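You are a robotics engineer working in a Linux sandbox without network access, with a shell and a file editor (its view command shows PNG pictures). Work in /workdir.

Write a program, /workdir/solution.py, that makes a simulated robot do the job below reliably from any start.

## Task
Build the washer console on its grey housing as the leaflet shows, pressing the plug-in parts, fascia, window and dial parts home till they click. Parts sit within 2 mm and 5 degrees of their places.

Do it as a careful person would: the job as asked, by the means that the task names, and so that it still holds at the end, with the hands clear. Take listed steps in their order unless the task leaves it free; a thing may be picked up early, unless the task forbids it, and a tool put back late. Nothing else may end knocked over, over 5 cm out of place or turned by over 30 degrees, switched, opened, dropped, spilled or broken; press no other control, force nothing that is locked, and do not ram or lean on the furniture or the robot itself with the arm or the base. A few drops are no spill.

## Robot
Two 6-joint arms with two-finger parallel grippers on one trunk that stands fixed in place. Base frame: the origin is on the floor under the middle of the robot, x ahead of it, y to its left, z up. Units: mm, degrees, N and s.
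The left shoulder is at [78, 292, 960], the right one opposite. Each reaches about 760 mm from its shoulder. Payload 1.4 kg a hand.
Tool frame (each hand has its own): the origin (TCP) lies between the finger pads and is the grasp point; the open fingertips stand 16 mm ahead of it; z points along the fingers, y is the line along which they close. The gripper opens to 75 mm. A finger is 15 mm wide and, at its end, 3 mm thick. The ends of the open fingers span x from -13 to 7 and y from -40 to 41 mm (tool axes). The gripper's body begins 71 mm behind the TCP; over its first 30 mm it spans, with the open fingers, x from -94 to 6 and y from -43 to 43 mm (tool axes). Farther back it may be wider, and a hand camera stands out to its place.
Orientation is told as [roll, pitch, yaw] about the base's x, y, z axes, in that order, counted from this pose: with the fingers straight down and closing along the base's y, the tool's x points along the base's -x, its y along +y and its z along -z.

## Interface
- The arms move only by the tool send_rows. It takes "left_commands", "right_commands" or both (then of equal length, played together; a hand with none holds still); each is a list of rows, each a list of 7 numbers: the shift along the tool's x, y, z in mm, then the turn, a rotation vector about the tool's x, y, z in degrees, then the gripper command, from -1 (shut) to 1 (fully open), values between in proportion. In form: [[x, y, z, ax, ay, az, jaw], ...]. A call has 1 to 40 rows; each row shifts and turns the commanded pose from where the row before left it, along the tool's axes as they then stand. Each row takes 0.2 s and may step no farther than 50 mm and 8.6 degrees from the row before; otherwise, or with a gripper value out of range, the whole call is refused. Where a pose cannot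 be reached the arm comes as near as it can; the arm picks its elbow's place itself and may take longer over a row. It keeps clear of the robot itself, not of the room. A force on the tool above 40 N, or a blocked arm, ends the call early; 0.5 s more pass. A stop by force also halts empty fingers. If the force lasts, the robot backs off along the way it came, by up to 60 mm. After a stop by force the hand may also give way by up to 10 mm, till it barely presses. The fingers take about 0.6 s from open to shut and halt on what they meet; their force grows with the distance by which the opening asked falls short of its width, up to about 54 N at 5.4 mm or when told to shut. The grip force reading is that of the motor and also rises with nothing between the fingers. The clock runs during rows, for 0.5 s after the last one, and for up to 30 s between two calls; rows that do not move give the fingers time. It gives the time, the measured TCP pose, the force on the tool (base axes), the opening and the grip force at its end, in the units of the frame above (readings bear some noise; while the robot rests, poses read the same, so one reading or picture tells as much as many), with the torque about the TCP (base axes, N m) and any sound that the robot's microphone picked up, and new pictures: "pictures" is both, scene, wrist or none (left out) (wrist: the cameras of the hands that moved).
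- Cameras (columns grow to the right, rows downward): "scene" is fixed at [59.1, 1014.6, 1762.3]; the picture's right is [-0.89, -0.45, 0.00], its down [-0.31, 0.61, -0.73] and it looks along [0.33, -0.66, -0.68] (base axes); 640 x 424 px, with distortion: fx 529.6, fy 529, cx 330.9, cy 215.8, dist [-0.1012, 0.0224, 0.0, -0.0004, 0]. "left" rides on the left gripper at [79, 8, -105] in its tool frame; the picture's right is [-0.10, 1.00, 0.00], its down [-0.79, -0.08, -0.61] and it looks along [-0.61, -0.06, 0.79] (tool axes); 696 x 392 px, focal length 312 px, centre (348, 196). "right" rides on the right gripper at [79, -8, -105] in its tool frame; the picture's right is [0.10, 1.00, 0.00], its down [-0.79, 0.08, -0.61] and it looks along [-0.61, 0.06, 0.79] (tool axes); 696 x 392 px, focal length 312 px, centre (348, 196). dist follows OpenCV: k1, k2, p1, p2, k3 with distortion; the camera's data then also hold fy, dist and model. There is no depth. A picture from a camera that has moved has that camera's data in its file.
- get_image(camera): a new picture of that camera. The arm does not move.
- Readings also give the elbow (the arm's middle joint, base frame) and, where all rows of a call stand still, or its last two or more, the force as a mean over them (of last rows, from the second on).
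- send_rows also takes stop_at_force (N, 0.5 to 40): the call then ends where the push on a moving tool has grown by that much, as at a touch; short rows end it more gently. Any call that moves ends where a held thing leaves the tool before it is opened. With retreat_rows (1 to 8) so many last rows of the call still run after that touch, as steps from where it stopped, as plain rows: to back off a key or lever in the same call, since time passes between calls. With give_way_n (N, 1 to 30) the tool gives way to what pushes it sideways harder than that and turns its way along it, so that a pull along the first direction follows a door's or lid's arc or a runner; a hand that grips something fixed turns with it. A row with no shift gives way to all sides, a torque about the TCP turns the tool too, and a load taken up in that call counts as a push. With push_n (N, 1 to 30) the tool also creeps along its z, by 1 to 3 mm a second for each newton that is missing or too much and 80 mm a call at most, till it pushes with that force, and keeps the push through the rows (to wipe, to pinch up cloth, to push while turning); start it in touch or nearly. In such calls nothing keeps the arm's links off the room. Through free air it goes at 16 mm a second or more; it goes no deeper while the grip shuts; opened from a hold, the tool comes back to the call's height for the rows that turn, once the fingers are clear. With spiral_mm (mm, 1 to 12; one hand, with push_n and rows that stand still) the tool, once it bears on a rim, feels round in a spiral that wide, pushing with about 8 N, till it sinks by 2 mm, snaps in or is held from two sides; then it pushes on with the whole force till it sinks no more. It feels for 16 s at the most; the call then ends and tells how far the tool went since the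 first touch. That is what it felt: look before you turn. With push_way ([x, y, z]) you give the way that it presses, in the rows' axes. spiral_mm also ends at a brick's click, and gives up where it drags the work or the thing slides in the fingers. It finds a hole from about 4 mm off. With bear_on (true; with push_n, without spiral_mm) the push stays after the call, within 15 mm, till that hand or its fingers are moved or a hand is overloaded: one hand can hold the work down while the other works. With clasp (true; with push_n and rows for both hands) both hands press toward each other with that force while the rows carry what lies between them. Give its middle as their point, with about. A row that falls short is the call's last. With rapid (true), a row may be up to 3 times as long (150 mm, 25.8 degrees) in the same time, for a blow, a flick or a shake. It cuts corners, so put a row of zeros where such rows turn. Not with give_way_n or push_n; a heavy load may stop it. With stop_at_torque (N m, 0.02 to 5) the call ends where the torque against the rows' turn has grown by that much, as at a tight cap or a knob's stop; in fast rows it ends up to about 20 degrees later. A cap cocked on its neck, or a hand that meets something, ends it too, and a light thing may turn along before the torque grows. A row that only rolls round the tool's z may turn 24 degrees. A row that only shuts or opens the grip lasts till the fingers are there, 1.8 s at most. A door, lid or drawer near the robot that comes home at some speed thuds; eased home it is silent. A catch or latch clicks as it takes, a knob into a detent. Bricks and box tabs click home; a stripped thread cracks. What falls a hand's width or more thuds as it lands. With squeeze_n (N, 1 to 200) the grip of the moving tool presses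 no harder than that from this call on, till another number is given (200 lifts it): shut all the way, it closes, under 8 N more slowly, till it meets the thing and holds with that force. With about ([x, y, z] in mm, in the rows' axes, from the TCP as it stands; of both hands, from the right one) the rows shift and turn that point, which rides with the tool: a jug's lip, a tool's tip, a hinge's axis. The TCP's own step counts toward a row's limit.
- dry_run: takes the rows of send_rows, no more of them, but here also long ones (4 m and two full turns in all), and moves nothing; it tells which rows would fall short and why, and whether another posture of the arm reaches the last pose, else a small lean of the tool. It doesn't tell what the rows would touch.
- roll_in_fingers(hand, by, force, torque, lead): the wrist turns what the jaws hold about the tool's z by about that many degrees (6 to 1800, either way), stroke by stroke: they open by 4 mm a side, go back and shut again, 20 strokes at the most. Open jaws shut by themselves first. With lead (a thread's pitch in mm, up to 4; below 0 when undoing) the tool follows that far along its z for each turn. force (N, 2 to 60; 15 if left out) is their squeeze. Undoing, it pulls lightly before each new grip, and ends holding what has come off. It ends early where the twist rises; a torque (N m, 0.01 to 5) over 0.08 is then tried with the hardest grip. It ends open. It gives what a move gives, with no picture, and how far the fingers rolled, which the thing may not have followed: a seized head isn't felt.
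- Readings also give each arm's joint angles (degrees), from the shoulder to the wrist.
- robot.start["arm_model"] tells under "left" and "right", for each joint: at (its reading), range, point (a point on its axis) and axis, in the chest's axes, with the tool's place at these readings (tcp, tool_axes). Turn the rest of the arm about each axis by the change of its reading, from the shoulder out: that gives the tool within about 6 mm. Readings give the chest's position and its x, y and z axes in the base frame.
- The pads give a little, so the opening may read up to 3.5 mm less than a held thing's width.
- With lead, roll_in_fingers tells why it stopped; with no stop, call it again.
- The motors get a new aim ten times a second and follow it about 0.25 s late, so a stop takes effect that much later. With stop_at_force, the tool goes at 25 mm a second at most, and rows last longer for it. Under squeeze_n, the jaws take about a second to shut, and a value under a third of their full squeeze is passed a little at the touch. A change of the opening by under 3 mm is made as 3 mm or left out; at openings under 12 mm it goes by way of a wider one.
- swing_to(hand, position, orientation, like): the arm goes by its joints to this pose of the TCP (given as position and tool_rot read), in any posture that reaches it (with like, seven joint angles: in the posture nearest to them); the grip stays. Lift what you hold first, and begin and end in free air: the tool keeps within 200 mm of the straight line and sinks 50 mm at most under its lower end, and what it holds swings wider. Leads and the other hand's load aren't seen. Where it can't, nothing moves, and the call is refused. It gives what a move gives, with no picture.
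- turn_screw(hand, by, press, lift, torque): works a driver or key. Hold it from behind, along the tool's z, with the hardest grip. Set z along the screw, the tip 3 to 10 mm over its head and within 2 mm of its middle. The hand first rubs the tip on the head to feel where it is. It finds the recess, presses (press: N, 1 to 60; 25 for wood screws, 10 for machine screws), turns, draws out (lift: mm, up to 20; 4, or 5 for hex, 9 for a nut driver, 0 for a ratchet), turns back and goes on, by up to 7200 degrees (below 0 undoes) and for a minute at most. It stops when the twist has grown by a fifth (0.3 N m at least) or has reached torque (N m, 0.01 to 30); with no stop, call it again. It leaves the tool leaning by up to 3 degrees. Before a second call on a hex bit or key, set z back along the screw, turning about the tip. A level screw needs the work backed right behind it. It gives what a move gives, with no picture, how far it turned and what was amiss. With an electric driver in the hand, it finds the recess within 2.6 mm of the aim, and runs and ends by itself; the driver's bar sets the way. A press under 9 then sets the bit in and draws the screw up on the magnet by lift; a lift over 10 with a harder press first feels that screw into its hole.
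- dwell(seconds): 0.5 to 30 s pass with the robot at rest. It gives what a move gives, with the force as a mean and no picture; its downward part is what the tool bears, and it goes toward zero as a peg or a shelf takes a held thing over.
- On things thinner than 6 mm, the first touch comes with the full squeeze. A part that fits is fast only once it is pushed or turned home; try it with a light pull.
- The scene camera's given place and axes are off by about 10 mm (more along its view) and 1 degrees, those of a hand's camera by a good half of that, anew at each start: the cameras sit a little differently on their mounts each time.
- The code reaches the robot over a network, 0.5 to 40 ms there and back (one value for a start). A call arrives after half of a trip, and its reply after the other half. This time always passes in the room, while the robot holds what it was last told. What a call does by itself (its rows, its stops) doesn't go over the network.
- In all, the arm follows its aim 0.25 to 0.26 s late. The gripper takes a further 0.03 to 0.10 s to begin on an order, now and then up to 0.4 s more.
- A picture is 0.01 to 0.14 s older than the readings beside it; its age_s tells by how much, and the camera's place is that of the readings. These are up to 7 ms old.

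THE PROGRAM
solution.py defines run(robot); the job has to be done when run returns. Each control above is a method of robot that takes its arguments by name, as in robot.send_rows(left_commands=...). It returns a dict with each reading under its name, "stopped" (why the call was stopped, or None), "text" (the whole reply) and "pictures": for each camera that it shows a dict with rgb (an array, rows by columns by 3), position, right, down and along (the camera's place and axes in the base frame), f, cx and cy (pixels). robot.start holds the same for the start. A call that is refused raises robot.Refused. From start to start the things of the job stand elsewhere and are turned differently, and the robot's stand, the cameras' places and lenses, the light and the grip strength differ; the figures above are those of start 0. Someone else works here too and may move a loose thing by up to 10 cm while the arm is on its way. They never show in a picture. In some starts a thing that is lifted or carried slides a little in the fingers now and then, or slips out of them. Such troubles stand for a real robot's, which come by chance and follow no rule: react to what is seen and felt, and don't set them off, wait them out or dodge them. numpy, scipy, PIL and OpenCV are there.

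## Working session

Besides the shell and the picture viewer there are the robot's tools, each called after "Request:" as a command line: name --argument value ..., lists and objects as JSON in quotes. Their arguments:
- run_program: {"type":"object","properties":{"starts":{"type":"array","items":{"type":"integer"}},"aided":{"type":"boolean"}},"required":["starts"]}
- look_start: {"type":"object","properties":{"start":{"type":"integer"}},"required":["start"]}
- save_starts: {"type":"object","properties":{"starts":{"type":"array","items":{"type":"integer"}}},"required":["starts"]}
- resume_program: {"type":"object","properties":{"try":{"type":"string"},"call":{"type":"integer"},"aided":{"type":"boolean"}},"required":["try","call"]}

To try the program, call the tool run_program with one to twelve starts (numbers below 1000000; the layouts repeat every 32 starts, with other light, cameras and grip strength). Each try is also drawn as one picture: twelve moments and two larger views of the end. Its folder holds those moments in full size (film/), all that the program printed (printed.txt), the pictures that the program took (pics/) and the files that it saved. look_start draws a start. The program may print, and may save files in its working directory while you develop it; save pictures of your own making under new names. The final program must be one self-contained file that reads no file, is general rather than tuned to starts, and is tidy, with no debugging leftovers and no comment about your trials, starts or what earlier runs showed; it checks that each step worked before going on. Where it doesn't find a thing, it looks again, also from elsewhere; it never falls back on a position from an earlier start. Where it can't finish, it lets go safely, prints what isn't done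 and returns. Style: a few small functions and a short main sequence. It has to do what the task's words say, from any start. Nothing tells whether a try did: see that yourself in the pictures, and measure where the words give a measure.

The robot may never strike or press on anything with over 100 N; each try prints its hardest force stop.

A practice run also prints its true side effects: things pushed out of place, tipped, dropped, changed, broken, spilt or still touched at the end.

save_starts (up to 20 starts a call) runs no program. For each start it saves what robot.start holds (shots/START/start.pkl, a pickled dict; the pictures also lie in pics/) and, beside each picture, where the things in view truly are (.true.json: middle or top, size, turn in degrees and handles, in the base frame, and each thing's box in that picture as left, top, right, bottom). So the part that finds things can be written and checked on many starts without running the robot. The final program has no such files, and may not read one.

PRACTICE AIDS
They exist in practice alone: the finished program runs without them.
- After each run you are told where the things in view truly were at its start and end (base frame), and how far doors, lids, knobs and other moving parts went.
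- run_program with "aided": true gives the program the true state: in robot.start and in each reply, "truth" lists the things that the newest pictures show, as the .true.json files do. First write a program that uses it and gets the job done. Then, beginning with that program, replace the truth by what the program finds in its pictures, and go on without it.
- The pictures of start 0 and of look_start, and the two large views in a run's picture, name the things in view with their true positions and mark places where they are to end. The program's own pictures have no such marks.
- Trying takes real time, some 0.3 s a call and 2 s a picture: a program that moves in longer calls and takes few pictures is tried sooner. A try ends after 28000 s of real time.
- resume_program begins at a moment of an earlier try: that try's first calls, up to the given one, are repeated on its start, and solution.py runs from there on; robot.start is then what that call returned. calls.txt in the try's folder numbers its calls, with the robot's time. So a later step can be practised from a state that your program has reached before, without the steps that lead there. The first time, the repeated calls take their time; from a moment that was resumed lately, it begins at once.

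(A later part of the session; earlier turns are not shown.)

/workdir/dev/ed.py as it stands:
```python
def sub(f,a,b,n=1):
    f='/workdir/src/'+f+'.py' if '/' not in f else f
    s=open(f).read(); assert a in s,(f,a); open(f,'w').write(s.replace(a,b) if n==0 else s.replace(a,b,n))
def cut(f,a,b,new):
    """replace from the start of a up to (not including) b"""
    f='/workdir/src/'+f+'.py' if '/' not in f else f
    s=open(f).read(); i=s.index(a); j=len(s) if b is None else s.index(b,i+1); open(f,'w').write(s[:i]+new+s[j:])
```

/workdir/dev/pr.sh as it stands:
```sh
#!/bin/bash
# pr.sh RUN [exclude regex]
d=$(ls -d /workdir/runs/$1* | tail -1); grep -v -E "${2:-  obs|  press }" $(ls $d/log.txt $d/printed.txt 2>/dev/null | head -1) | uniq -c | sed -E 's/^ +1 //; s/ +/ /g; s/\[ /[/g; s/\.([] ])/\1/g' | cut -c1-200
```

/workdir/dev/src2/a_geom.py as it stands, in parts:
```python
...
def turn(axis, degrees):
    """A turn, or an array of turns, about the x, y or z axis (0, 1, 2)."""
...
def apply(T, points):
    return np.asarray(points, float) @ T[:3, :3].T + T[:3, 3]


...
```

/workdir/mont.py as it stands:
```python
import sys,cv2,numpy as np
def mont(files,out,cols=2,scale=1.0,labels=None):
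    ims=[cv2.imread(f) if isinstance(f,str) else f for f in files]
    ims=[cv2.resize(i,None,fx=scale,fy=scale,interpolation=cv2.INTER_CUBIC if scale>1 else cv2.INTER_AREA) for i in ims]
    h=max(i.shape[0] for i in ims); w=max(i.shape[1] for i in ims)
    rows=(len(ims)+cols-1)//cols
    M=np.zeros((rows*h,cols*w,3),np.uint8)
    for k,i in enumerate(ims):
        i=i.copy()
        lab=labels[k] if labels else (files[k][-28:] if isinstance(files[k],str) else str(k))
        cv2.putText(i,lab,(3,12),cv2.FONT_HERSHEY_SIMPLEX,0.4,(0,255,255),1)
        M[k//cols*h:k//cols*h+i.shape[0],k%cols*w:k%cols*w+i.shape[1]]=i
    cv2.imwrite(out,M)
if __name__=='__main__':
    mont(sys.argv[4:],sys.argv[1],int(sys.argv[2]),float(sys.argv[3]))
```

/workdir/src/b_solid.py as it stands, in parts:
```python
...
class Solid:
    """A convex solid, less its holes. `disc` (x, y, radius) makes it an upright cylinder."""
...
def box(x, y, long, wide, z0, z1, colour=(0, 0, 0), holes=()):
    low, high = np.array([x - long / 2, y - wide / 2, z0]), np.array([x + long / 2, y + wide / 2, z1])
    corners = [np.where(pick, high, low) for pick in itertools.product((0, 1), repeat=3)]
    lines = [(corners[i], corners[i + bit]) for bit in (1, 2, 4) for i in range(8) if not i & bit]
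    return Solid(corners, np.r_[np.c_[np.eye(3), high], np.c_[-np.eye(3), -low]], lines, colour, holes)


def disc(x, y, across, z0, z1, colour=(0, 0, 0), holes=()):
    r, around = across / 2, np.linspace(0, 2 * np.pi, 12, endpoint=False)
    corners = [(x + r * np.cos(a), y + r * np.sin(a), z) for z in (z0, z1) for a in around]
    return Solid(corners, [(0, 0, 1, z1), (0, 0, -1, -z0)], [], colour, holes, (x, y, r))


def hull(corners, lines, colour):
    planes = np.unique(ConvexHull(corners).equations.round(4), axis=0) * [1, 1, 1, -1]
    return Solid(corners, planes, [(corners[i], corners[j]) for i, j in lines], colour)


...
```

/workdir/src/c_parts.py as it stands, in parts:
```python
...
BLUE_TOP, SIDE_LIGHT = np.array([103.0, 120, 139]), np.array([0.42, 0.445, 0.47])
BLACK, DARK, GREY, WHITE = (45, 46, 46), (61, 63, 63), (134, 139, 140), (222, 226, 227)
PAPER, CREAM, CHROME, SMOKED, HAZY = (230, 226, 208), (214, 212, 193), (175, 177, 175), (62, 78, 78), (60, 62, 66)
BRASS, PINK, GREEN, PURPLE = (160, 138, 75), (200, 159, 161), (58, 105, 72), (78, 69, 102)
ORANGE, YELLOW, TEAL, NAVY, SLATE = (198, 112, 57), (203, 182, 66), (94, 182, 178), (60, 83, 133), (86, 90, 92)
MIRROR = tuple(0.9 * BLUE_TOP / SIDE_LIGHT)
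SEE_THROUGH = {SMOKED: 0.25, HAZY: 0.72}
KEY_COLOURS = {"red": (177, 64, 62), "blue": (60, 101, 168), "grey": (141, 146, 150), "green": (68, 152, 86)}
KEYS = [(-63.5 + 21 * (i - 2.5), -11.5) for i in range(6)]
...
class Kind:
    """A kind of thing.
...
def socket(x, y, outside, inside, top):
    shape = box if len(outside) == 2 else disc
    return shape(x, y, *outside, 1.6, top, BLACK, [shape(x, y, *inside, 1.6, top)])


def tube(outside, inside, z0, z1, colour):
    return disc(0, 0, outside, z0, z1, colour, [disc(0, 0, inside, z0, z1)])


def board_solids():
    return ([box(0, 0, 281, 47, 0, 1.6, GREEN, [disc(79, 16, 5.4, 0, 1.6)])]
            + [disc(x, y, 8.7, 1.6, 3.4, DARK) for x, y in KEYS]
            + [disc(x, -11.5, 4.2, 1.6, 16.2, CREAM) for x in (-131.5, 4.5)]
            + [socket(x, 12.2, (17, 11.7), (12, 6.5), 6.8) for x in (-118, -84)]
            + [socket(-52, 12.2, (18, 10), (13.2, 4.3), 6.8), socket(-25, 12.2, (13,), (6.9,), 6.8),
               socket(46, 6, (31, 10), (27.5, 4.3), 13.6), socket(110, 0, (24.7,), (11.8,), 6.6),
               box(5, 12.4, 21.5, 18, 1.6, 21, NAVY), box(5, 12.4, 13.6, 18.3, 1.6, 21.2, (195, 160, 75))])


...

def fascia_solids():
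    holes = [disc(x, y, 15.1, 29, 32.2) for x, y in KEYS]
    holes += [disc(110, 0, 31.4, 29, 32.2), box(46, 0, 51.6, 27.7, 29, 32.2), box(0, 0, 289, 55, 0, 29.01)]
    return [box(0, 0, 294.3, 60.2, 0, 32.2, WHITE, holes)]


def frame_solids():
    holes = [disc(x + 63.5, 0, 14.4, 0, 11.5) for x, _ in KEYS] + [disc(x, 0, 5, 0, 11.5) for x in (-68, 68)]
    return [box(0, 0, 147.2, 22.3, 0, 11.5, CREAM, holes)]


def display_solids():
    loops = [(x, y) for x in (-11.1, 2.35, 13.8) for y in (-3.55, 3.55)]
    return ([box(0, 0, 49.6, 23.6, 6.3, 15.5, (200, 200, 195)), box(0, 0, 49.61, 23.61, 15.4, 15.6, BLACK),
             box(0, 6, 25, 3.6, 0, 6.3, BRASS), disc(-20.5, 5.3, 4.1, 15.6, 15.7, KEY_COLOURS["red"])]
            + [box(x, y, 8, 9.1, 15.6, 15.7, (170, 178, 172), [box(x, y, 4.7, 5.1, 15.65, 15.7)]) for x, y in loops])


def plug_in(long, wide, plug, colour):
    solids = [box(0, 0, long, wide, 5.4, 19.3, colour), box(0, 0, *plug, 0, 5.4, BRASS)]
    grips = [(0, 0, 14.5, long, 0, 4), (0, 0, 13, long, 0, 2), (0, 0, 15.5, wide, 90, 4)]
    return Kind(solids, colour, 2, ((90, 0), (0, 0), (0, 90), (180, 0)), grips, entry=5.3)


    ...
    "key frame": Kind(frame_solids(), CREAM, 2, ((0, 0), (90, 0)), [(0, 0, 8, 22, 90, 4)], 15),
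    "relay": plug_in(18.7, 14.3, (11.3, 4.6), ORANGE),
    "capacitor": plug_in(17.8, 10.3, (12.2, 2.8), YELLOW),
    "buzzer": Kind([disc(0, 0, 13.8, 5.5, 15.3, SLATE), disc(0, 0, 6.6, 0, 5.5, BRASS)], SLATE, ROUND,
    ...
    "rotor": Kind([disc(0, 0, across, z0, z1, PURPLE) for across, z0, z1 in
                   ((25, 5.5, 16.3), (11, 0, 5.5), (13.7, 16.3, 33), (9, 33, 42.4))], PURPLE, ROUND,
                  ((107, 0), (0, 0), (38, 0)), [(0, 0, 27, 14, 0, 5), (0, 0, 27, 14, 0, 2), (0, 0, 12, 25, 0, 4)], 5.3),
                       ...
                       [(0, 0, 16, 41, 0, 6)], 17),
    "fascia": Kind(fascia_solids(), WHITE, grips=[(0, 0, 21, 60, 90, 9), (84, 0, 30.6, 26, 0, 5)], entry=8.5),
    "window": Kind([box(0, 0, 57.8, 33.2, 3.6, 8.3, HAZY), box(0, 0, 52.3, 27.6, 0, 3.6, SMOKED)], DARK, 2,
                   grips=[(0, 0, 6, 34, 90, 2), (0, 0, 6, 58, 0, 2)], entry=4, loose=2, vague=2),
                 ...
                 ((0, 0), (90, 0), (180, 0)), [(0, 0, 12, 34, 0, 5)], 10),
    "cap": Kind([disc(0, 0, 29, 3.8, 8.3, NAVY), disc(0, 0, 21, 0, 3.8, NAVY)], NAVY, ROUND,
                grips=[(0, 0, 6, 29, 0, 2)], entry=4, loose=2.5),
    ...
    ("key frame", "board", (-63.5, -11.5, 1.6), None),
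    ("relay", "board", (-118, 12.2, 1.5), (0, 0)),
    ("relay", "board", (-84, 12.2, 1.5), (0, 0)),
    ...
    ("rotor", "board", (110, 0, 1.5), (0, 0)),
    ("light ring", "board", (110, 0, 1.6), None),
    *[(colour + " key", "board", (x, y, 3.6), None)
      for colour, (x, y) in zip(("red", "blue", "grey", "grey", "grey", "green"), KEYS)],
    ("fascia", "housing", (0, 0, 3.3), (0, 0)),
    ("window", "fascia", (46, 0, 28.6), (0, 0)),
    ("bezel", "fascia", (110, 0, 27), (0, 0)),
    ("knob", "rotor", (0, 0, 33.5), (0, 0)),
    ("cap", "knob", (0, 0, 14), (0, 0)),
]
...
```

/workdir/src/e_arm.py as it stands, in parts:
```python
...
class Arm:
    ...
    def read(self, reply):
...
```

```bash
cd /workdir; export OMP_NUM_THREADS=1; ls runs/037_start66/my | grep pkl | awk '$1>"1150" && $1<"1290"' | tr '\n' ' '; dev/pr.sh 037_start66 XXX | awk '$1>1195 && $1<1226' | cut -c1-130; ls runs/037_start66 runs/037_start66/film | head -50
```

```text
1151.pkl 1154.pkl 1157.pkl 1161.pkl 1164.pkl 1179.pkl 1183.pkl 1186.pkl 1189.pkl 1192.pkl 1195.pkl 1199.pkl 1205.pkl 1211.pkl 1217.pkl 1221.pkl 1224.pkl 1236.pkl 1240.pkl 1243.pkl 1247.pkl 1255.pkl 1261.pkl 1267.pkl 1271.pkl 1274.pkl 1199 obs r drift [-0 0.8 -0.3 -0.3 -0 -0.1]
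1199 there edges 0.65 share 0.93 moved [-0.2 -0.3 -0 ]
1205 obs r drift [0.2 0.6 -0.9 -0.2 -0 -0.1]
1205 there edges 0.45 share 0.83 moved [-0.2 0.3 -0 ]
1211 obs r drift [-0.1 0.9 -0.1 -0.3 -0.1 -0.1] sup 0.34
1211 taken w 33.00 in hand [-0.1 0.2 3.3 -0.5 0.1 -0.1]
1215 watcher [76.9 288.3 124.8]
1217 obs r drift [0.6 -0.4 0 -0.3 -0 -0.2] sup 0.46 l drift [-0.2 0.6 0.2 0.2 -0.3 -0.1]
1217 guess 0.47 [0 -0.1 0.2 0 0 0 ]
1217 load [0.7 -0.3 -1.2 -0.1 1 -0.1] sup 0.46 base 0.77 w 33.00
1221 obs r drift [1 -0.5 -0 -0.3 0 -0.1] sup 0.45 l drift [-0.1 0.7 -0 0.2 -0.3 -0.1]
1221 lined [-0 0.3 1.1 0.5 0.2 0 ]
1224 obs r drift [0.3 -0.4 -0.3 -0.3 0.1 -0.1] sup 0.38 l drift [-0.2 0.8 0.7 0.2 -0.3 -0.1]
1224 misfit fit_in [1.4 2.6] [0.8 -1.2 2.2 -1.3 -0.4 -0.1]
runs/037_start66:
calls.txt
cp_1020.pkl
cp_104.pkl
cp_1069.pkl
cp_1116.pkl
cp_1176.pkl
cp_1233.pkl
cp_1284.pkl
cp_167.pkl
cp_283.pkl
cp_372.pkl
cp_460.pkl
cp_520.pkl
cp_606.pkl
cp_62.pkl
cp_691.pkl
cp_738.pkl
cp_783.pkl
cp_829.pkl
cp_874.pkl
cp_923.pkl
cp_971.pkl
film
film.png
log.txt
my
pics
printed.txt
solution.py

runs/037_start66/film:
00_0s.png
01_49s.png
02_134s.png
03_227s.png
04_352s.png
05_554s.png
06_769s.png
07_1010s.png
08_1253s.png
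09_1552s.png
10_1917s.png
11_2265s.png
```

```bash
cd /workdir; export OMP_NUM_THREADS=1; python3 dev/zoomthing.py 037_start66 bezel 3 40 5 1164lx 1217lx 1217rx; cp v/a.png v/b.png;  python3 dev/zoomthing.py 037_start66 bezel 3 40 5 1164l 1217l 1217r; cp v/a.png v/c.png; python3 dev/zoomthing.py 038_start103 bezel 3 40 5 1364rx 1423x 1426x; python3 mont.py v/a.png 1 1 v/b.png v/c.png v/a.png
```

```text
(no output)
```

View /workdir/v/a.png

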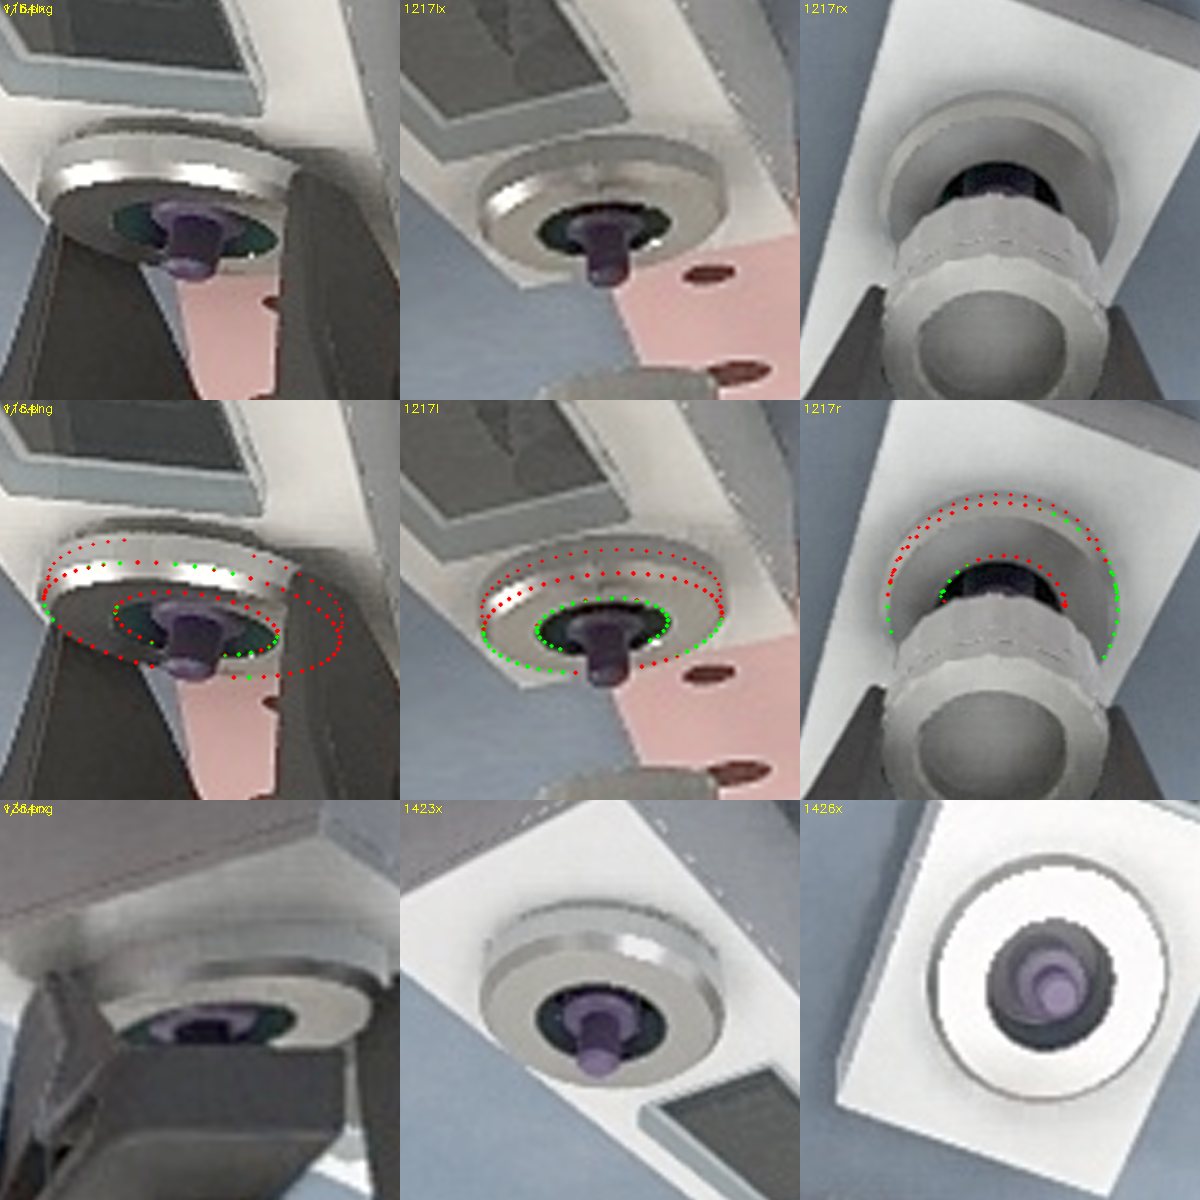

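```bash
cd /workdir; export OMP_NUM_THREADS=1; ls runs/038_start103/my | grep pkl | awk '$1>"1279" && $1<"1365"' | tr '\n' ' '; ls runs/037_start66/my | grep pkl | awk '$1>"1116" && $1<"1152"' | tr '\n' ' '; dev/pr.sh 038_start103 "XXX" | awk '$1>=1279 && $1<=1352' | grep -v "obs\|clear way"| cut -c1-120
```

```text
1282.pkl 1285.pkl 1289.pkl 1293.pkl 1300.pkl 1306.pkl 1312.pkl 1314.pkl 1321.pkl 1325.pkl 1328.pkl 1333.pkl 1340.pkl 1346.pkl 1353.pkl 1357.pkl 1361.pkl 1364.pkl 1119.pkl 1122.pkl 1125.pkl 1129.pkl 1135.pkl 1141.pkl 1147.pkl 1151.pkl 1279 CHECKPOINT DONE window cpu 467 real 1549 mem 639
1289 found bezel [330 24 745] yaw -15 tilt 2 moved 0.6 0 best 0.29
1289 misfit is_in_mouth [176.2 -31.6] [-8.2 -176 -32.1 -2.2 -0.2 79.4]
1289 misfit is_in_mouth [176.2 -31.6] [-53.4 -167.9 -32.1 -2.1 0.1 64.4]
1289 misfit is_in_mouth [176.2 -31.6] [-95.1 -148.3 -32.1 -2.1 0.4 49.4]
1289 misfit is_in_mouth [176.2 -31.6] [-130.2 -118.7 -32.1 -2 0.6 34.4]
1289 misfit is_in_mouth [176.2 -31.6] [-156.5 -80.9 -32.1 -1.8 0.8 19.4]
1289 misfit is_in_mouth [176.2 -31.6] [-172.1 -37.7 -32.1 -1.7 1.1 4.5]
1289 misfit is_in_mouth [176.2 -31.6] [-176 8.2 -32.1 -1.6 1.3 -10.5]
1289 misfit is_in_mouth [176.2 -31.6] [-167.9 53.4 -32.1 -1.4 1.5 -25.5]
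1289 misfit is_in_mouth [176.2 -31.6] [-148.3 95.1 -32.1 -1.2 1.7 -40.5]
1289 misfit is_in_mouth [176.2 -31.6] [-118.7 130.2 -32.1 -1 1.9 -55.5]
1289 misfit is_in_mouth [176.2 -31.6] [-80.9 156.5 -32.1 -0.7 2 -70.5]
1289 misfit is_in_mouth [176.2 -31.6] [-37.7 172.1 -32.1 -0.5 2.2 -85.5]
1289 misfit is_in_mouth [176.2 -31.6] [8.2 176 -32.1 -0.2 2.3 -100.5]
1289 misfit is_in_mouth [176.2 -31.6] [53.4 167.9 -32.1 0.1 2.4 -115.5]
1289 misfit is_in_mouth [176.2 -31.6] [95.1 148.3 -32.1 0.4 2.5 -130.5]
1289 misfit is_in_mouth [176.2 -31.6] [130.2 118.7 -32.1 0.8 2.6 -145.5]
1289 misfit is_in_mouth [176.2 -31.6] [156.5 80.9 -32.1 1.2 2.6 -160.5]
1289 misfit is_in_mouth [176.2 -31.6] [172.1 37.7 -32.1 1.6 2.6 -175.5]
1289 misfit is_in_mouth [176.2 -31.6] [176 -8.2 -32.1 -1.9 -2.3 169.4]
1289 misfit is_in_mouth [176.2 -31.6] [167.9 -53.4 -32.1 -2 -1.9 154.4]
1289 misfit is_in_mouth [176.2 -31.6] [148.3 -95.1 -32.1 -2.1 -1.5 139.4]
1289 misfit is_in_mouth [176.2 -31.6] [118.7 -130.2 -32.1 -2.2 -1.2 124.4]
1289 misfit is_in_mouth [176.2 -31.6] [80.9 -156.5 -32.1 -2.2 -0.8 109.4]
1289 misfit is_in_mouth [176.2 -31.6] [37.7 -172.1 -32.1 -2.2 -0.5 94.4]
1289 MOVE bezel left w 45 final leans 13 15
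1293 there edges 0.46 share 0.84 moved [1.9 -0.9 -0 ]
1300 there edges 0.44 share 0.84 moved [-0.4 -0.4 0 ]
1306 taken w 44.00 in hand [1.3 -0.4 -1.4 0.4 -5.3 0 ]
1306 TROUBLE a pose is out of reach [326 23 795] [499 2 821] [240 -513 920] route
1309 put aside bezel
1312 guess 0.39 [-0.1 -0.9 0.8 -0.7 0.2 -0 ]
1312 load [0.3 -0.1 -0.6 -0.1 -0 0 ] sup 0.38 base 0.28 w 44.00
1318 recovered
1328 found bezel [323 49 745] yaw 2 tilt 0 moved 1.9 3 best 0.34
1328 misfit is_in_mouth [187 -31.8] [-33.8 -183.9 -31.9 0.4 0.2 96.3]
1328 misfit is_in_mouth [187 -31.8] [-80.2 -168.9 -31.9 0.4 0.2 81.3]
1328 misfit is_in_mouth [187 -31.8] [-121.2 -142.4 -31.9 0.4 0.1 66.3]
1328 misfit is_in_mouth [187 -31.8] [-153.9 -106.2 -31.9 0.4 0.1 51.3]
1328 misfit is_in_mouth [187 -31.8] [-176.2 -62.7 -31.9 0.4 0 36.3]
1328 misfit is_in_mouth [187 -31.8] [-186.4 -15 -31.9 0.4 -0 21.3]
1328 misfit is_in_mouth [187 -31.8] [-183.9 33.8 -31.9 0.4 -0.1 6.3]
1328 misfit is_in_mouth [187 -31.8] [-168.9 80.2 -31.9 0.4 -0.1 -8.7]
1328 misfit is_in_mouth [187 -31.8] [-142.4 121.2 -31.9 0.4 -0.2 -23.7]
1328 misfit is_in_mouth [187 -31.8] [-106.2 153.9 -31.9 0.3 -0.2 -38.7]
1328 misfit is_in_mouth [187 -31.8] [-62.7 176.2 -31.9 0.3 -0.3 -53.7]
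1328 misfit is_in_mouth [187 -31.8] [-15 186.4 -31.9 0.3 -0.3 -68.7]
1328 misfit is_in_mouth [187 -31.8] [33.8 183.9 -31.9 0.2 -0.3 -83.7]
1328 misfit is_in_mouth [187 -31.8] [80.2 168.9 -31.9 0.2 -0.4 -98.7]
1328 misfit is_in_mouth [187 -31.8] [121.2 142.4 -31.9 0.2 -0.4 -113.7]
1328 misfit is_in_mouth [187 -31.8] [153.9 106.2 -31.9 0.1 -0.5 -128.7]
1328 misfit is_in_mouth [187 -31.8] [176.2 62.7 -31.9 0 -0.5 -143.7]
1328 misfit is_in_mouth [187 -31.8] [186.4 15 -31.9 -0 -0.5 -158.7]
1328 misfit is_in_mouth [187 -31.8] [183.9 -33.8 -31.9 -0.1 -0.6 -173.7]
1328 misfit is_in_mouth [187 -31.8] [168.9 -80.2 -31.9 0.2 0.6 171.3]
1328 misfit is_in_mouth [187 -31.8] [142.4 -121.2 -31.9 0.2 0.5 156.3]
1328 misfit is_in_mouth [187 -31.8] [106.2 -153.9 -31.9 0.3 0.4 141.3]
1328 misfit is_in_mouth [187 -31.8] [62.7 -176.2 -31.9 0.3 0.4 126.3]
1328 misfit is_in_mouth [187 -31.8] [15 -186.4 -31.9 0.3 0.3 111.3]
1328 MOVE bezel left w 45 final leans 10 10
1333 there edges 0.36 share 0.79 moved [0.5 1.4 -0 ]
1340 there edges 0.32 share 0.76 moved [0.1 0 -0 ]
1346 taken w 44.90 in hand [-0.1 -0.2 0.8 -0.3 0.8 -0.1]
1351 watcher [-149.8 -261.5 119.7]
```

```bash
cd /workdir; export OMP_NUM_THREADS=1; python3 dev/zoomthing.py 038_start103 bezel 4 32 5 1282x 1285x 1289x 1293x 1300x 1306x 1353lx 1353rx; cp v/a.png v/b.png;  python3 dev/zoomthing.py 037_start66 bezel 4 32 5 1119x 1122x 1125x 1135x 1141x 1147lx 1147rx 1161lx;  python3 mont.py v/a.png 1 1 v/b.png v/a.png
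```

```text
(no output)
```

View /workdir/v/a.png

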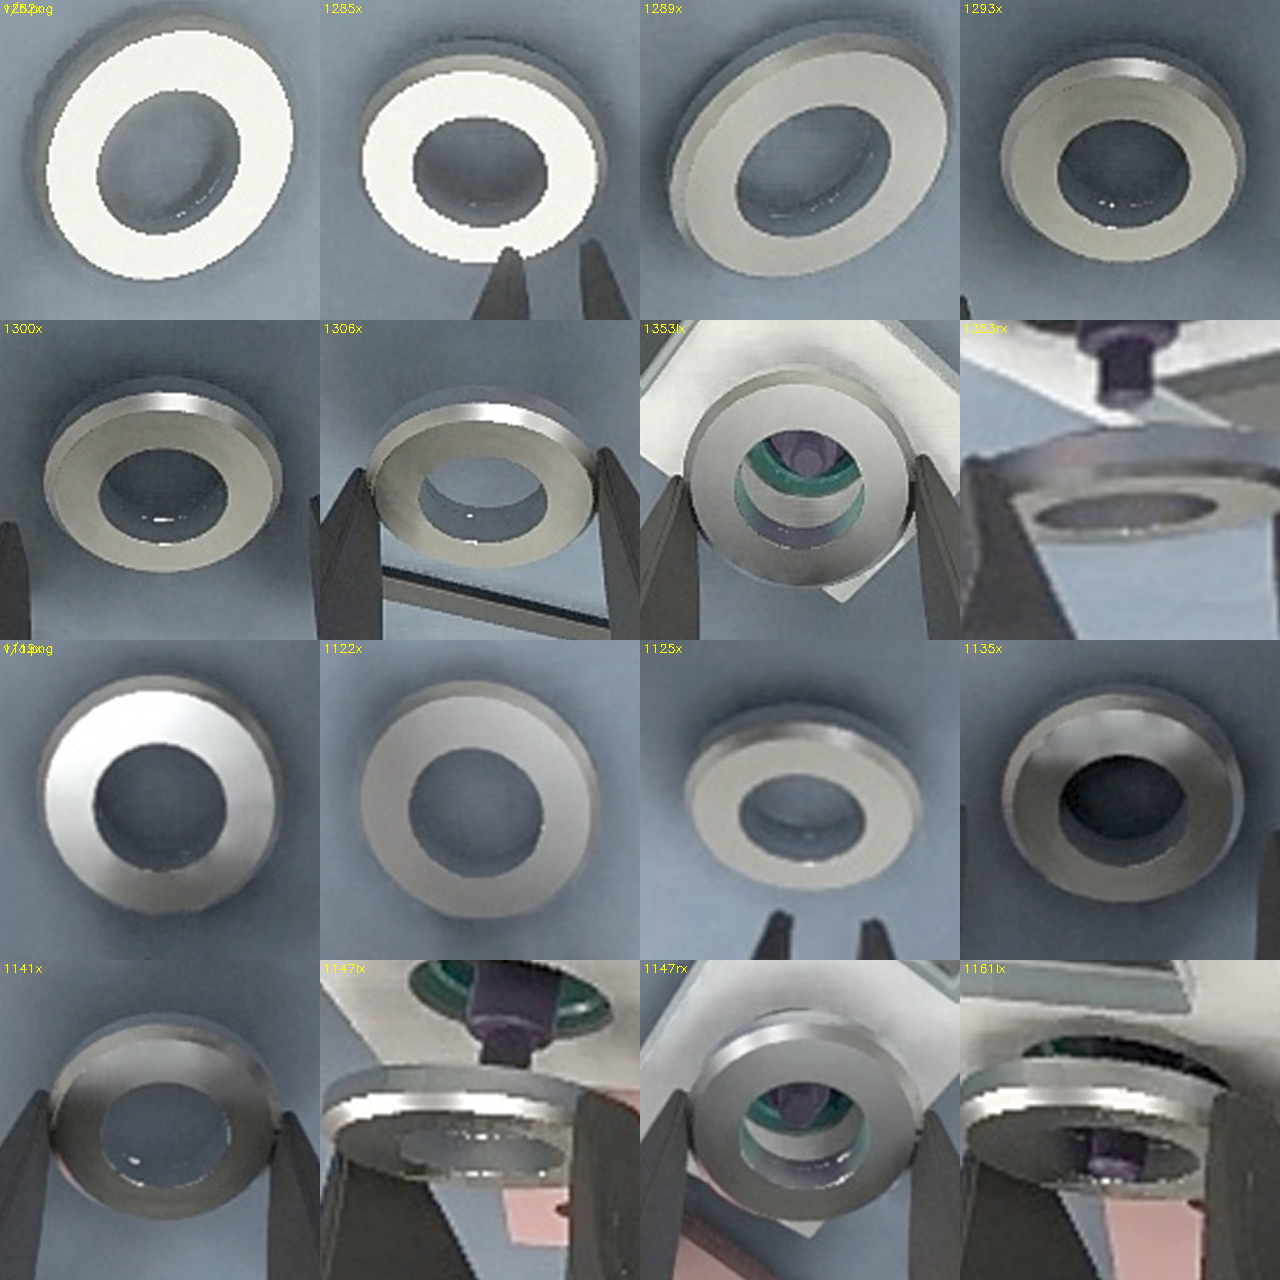

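```bash
cd /workdir; rm -rf dev/src3; cp -r src dev/src3; python3 - <<'E'
exec(open('dev/ed.py').read())
# ---- models
sub('b_solid','''def hull(corners, lines, colour):
    planes = np.unique(ConvexHull(corners).equations.round(4), axis=0) * [1, 1, 1, -1]
    return Solid(corners, planes, [(corners[i], corners[j]) for i, j in lines], colour)
''','''def hull(corners, lines, colour, holes=()):
    planes = np.unique(ConvexHull(corners).equations.round(4), axis=0) * [1, 1, 1, -1]
    return Solid(corners, planes, [(corners[i], corners[j]) for i, j in lines], colour, holes)


def cone(below, above, z0, z1, colour, holes=()):
    corners = [apply(turn(2, yaw), (across / 2, 0, z)) for yaw in range(0, 360, 15) for across, z in ((below, z0), (above, z1))]
    return hull(corners, [(i - 2, i) for i in range(len(corners))], colour, holes)
''')
sub('c_parts','''MIRROR = tuple(0.9 * BLUE_TOP / SIDE_LIGHT)
SEE_THROUGH = {SMOKED: 0.25, HAZY: 0.72}''','''MIRROR = (100, 100, 100)  # an upright mirror shows what lies under it, as if it were clear
SEE_THROUGH = {SMOKED: 0.25, HAZY: 0.72, MIRROR: 0.95}''')
cut('c_parts','def fascia_solids','def frame_solids','''def fascia_solids():
    holes = [disc(x, y, 15.4, 30, 33) for x, y in KEYS]
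    holes += [disc(110, 0, 31.6, 30, 33), box(46, 0, 51.8, 27.7, 30, 33), box(0, 0, 289, 55, 0, 30.01)]
    return [box(0, 0, 294.2, 60.2, 0, 33, WHITE, holes)]


''')
sub('c_parts','box(0, 0, 49.6, 23.6, 6.3, 15.5, (200, 200, 195)), box(0, 0, 49.61, 23.61, 15.4, 15.6, BLACK),','box(0, 0, 49.4, 23.5, 6.5, 15.5, (200, 200, 195)), box(0, 0, 49.41, 23.51, 15.4, 15.6, BLACK),')
sub('c_parts','box(0, 6, 25, 3.6, 0, 6.3, BRASS), disc(-20.5, 5.3, 4.1,','box(0, 5.9, 25.2, 3.4, 0, 6.5, BRASS), disc(-20.4, 5.3, 4,')
sub('c_parts','for x in (-11.1, 2.35, 13.8)','for x in (-10.95, 2.5, 13.95)')
sub('c_parts','plug_in(18.7, 14.3, (11.3, 4.6), ORANGE)','plug_in(18.7, 14.6, (11, 4.2), ORANGE)')
sub('c_parts','plug_in(17.8, 10.3, (12.2, 2.8), YELLOW)','plug_in(17.8, 10.6, (12.1, 2.5), YELLOW)')
sub('c_parts','((25, 5.5, 16.3), (11, 0, 5.5), (13.7, 16.3, 33), (9, 33, 42.4))','((24.7, 5.5, 16.2), (11, 0, 5.5), (13.7, 16.2, 33.2), (8.2, 33.2, 42.6))')
sub('c_parts','grips=[(0, 0, 21, 60, 90, 9), (84, 0, 30.6, 26, 0, 5)], entry=8.5','grips=[(0, 0, 22, 60, 90, 9), (84, 0, 31.4, 26, 0, 5)], entry=8.5')
cut('c_parts','    "window": Kind(','    "knob"','''    "window": Kind([box(0, 0, 57.7, 33.4, 3, 8.4, HAZY), box(0, 0, 52.4, 27.9, 0, 3, SMOKED)], DARK, 2,
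                   grips=[(0, 0, 6, 34, 90, 2), (0, 0, 6, 58, 0, 2)], entry=3, loose=1.5, vague=2),
    "bezel": Kind([tube(44, 24.4, 3, 8.2, MIRROR), tube(30, 24.4, 0, 3, MIRROR),
                   cone(44.2, 41, 8.2, 9.8, CHROME, [disc(0, 0, 24.4, 8.2, 9.8)])],
                  CHROME, ROUND, grips=[(0, 0, 6.5, 45, 0, 3), (0, 0, 6.5, 45, 0, 2)], entry=3, loose=1.5, vague=1.3),
''')
cut('c_parts','    "cap": Kind(','    **{name','''    "cap": Kind([disc(0, 0, 29.3, 3, 8.3, NAVY), disc(0, 0, 21, 0, 3, NAVY)], NAVY, ROUND,
                grips=[(0, 0, 6, 29, 0, 2)], entry=3, loose=1.5),
''')
cut('c_parts','    ("relay", "board", (-118','    ("light ring"','''    ("relay", "board", (-118, 12.3, 1.7), (0, 0)),
    ("relay", "board", (-84, 12.3, 1.7), (0, 0)),
    ("capacitor", "board", (-52, 12.3, 1.7), (0, 0)),
    ("buzzer", "board", (-25, 12.3, 2), (0, 0)),
    ("display", "board", (46, 0, 7.8), (0, 6)),
    ("rotor", "board", (110, 0, 2), (0, 0)),
''')
sub('c_parts','(x, y, 3.6), None','(x, y, 4), None')
sub('c_parts','(46, 0, 28.6)','(46, 0, 30.2)'); sub('c_parts','(110, 0, 27)','(110, 0, 30)'); sub('c_parts','(0, 0, 14), (0, 0)','(0, 0, 15), (0, 0)')
sub('c_parts','socket(x, 12.2, (17, 11.7), (12, 6.5), 6.8)','socket(x, 12.3, (17, 11.8), (11.6, 6.5), 6.9)')
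sub('c_parts','socket(-52, 12.2, (18, 10), (13.2, 4.3), 6.8), socket(-25, 12.2, (13,), (6.9,), 6.8)','socket(-52, 12.3, (18, 10), (13.1, 4.5), 6.9), socket(-25, 12.3, (13.7,), (7.2,), 6.9)')
sub('c_parts','socket(46, 6, (31, 10), (27.5, 4.3), 13.6)','socket(46, 5.9, (31.2, 9.5), (27.3, 4.2), 13.8)')
E
export OMP_NUM_THREADS=1; python3 dev/refine.py display window bezel cap fascia knob 2>&1 | grep -v "15.7\|disc  *-[0-9]*.0 [+-]0.0  *-11.5"; python3 dev/zoomthing.py 037_start66 cap 4 22 7 1236x 1240x 1243x 1255x 1261x 1267lx 1271lx 1274lx
```

```text
display 33 views, support 0.675
  box    -24.7 +0.0    24.7 +0.0 |   -11.8 -0.0    11.8 -0.0 |     6.5 +0.1    15.5 -0.0
  box    -24.7 +0.1    24.7 -0.0 |   -11.8 -0.0    11.8 -0.1 |    15.4 +0.0    15.6 -0.1
  box    -12.6 -0.2    12.6 +0.1 |     4.2  .       7.6 +0.0 |     0.0 +0.1     6.5 -0.2
window 40 views, support 0.559
  box    -28.9 +0.1    28.9 +0.0 |   -16.7 -0.0    16.7 +0.0 |     3.0 +0.3     8.4 -0.0
  box    -26.2 -0.1    26.2 +0.1 |   -13.9 -0.2    13.9 +0.2 |     0.0 +0.5     3.0 -0.2
bezel 32 views, support 0.409
  disc     0.0 +0.1     0.0 -0.1 |    44.0 +0.0 |     3.0  .       8.2 +0.4
  disc     0.0 -0.0     0.0 +0.0 |    24.4 -0.0 |     3.0 +0.3     8.2 +0.8
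  disc     0.0 -0.2     0.0 -0.0 |    30.0  .   |     0.0  .       3.0  .  
  disc     0.0 -0.1     0.0 +0.2 |    24.4 +0.1 |     0.0  .       3.0 +0.3
  box    -22.1  .      22.1  .   |   -22.1  .      22.1  .   |     8.2 +0.4     9.8 +0.9
  disc     0.0 -0.0     0.0 +0.0 |    24.4 -0.2 |     8.2 +0.8     9.8 +0.9
cap 9 views, support 0.498
  disc     0.0 +0.0     0.0 -0.0 |    29.3 +0.1 |     3.0  .       8.3 -0.1
fascia 38 views, support 0.649
  box   -147.1 +0.1   147.1 -0.1 |   -30.1 +0.0    30.1 -0.1 |     0.0 -0.7    33.0 +0.0
  disc   110.0 +0.0     0.0 +0.0 |    31.6 -0.0 |    30.0  .      33.0 +0.1
  box     20.1 -0.0    71.9 -0.0 |   -13.8 -0.0    13.8 +0.1 |    30.0  .      33.0 +0.0
  box   -144.5  .     144.5  .   |   -27.5 -0.1    27.5  .   |     0.0  .      30.0 +0.1
knob 10 views, support 0.571
  disc     0.0 -0.1     0.0 +0.0 |    33.6 +0.0 |     0.0  .      18.0 +0.1
  disc     0.0 +0.1     0.0 +0.0 |    22.4 -0.2 |    13.3 +0.2    18.0 -0.2
```

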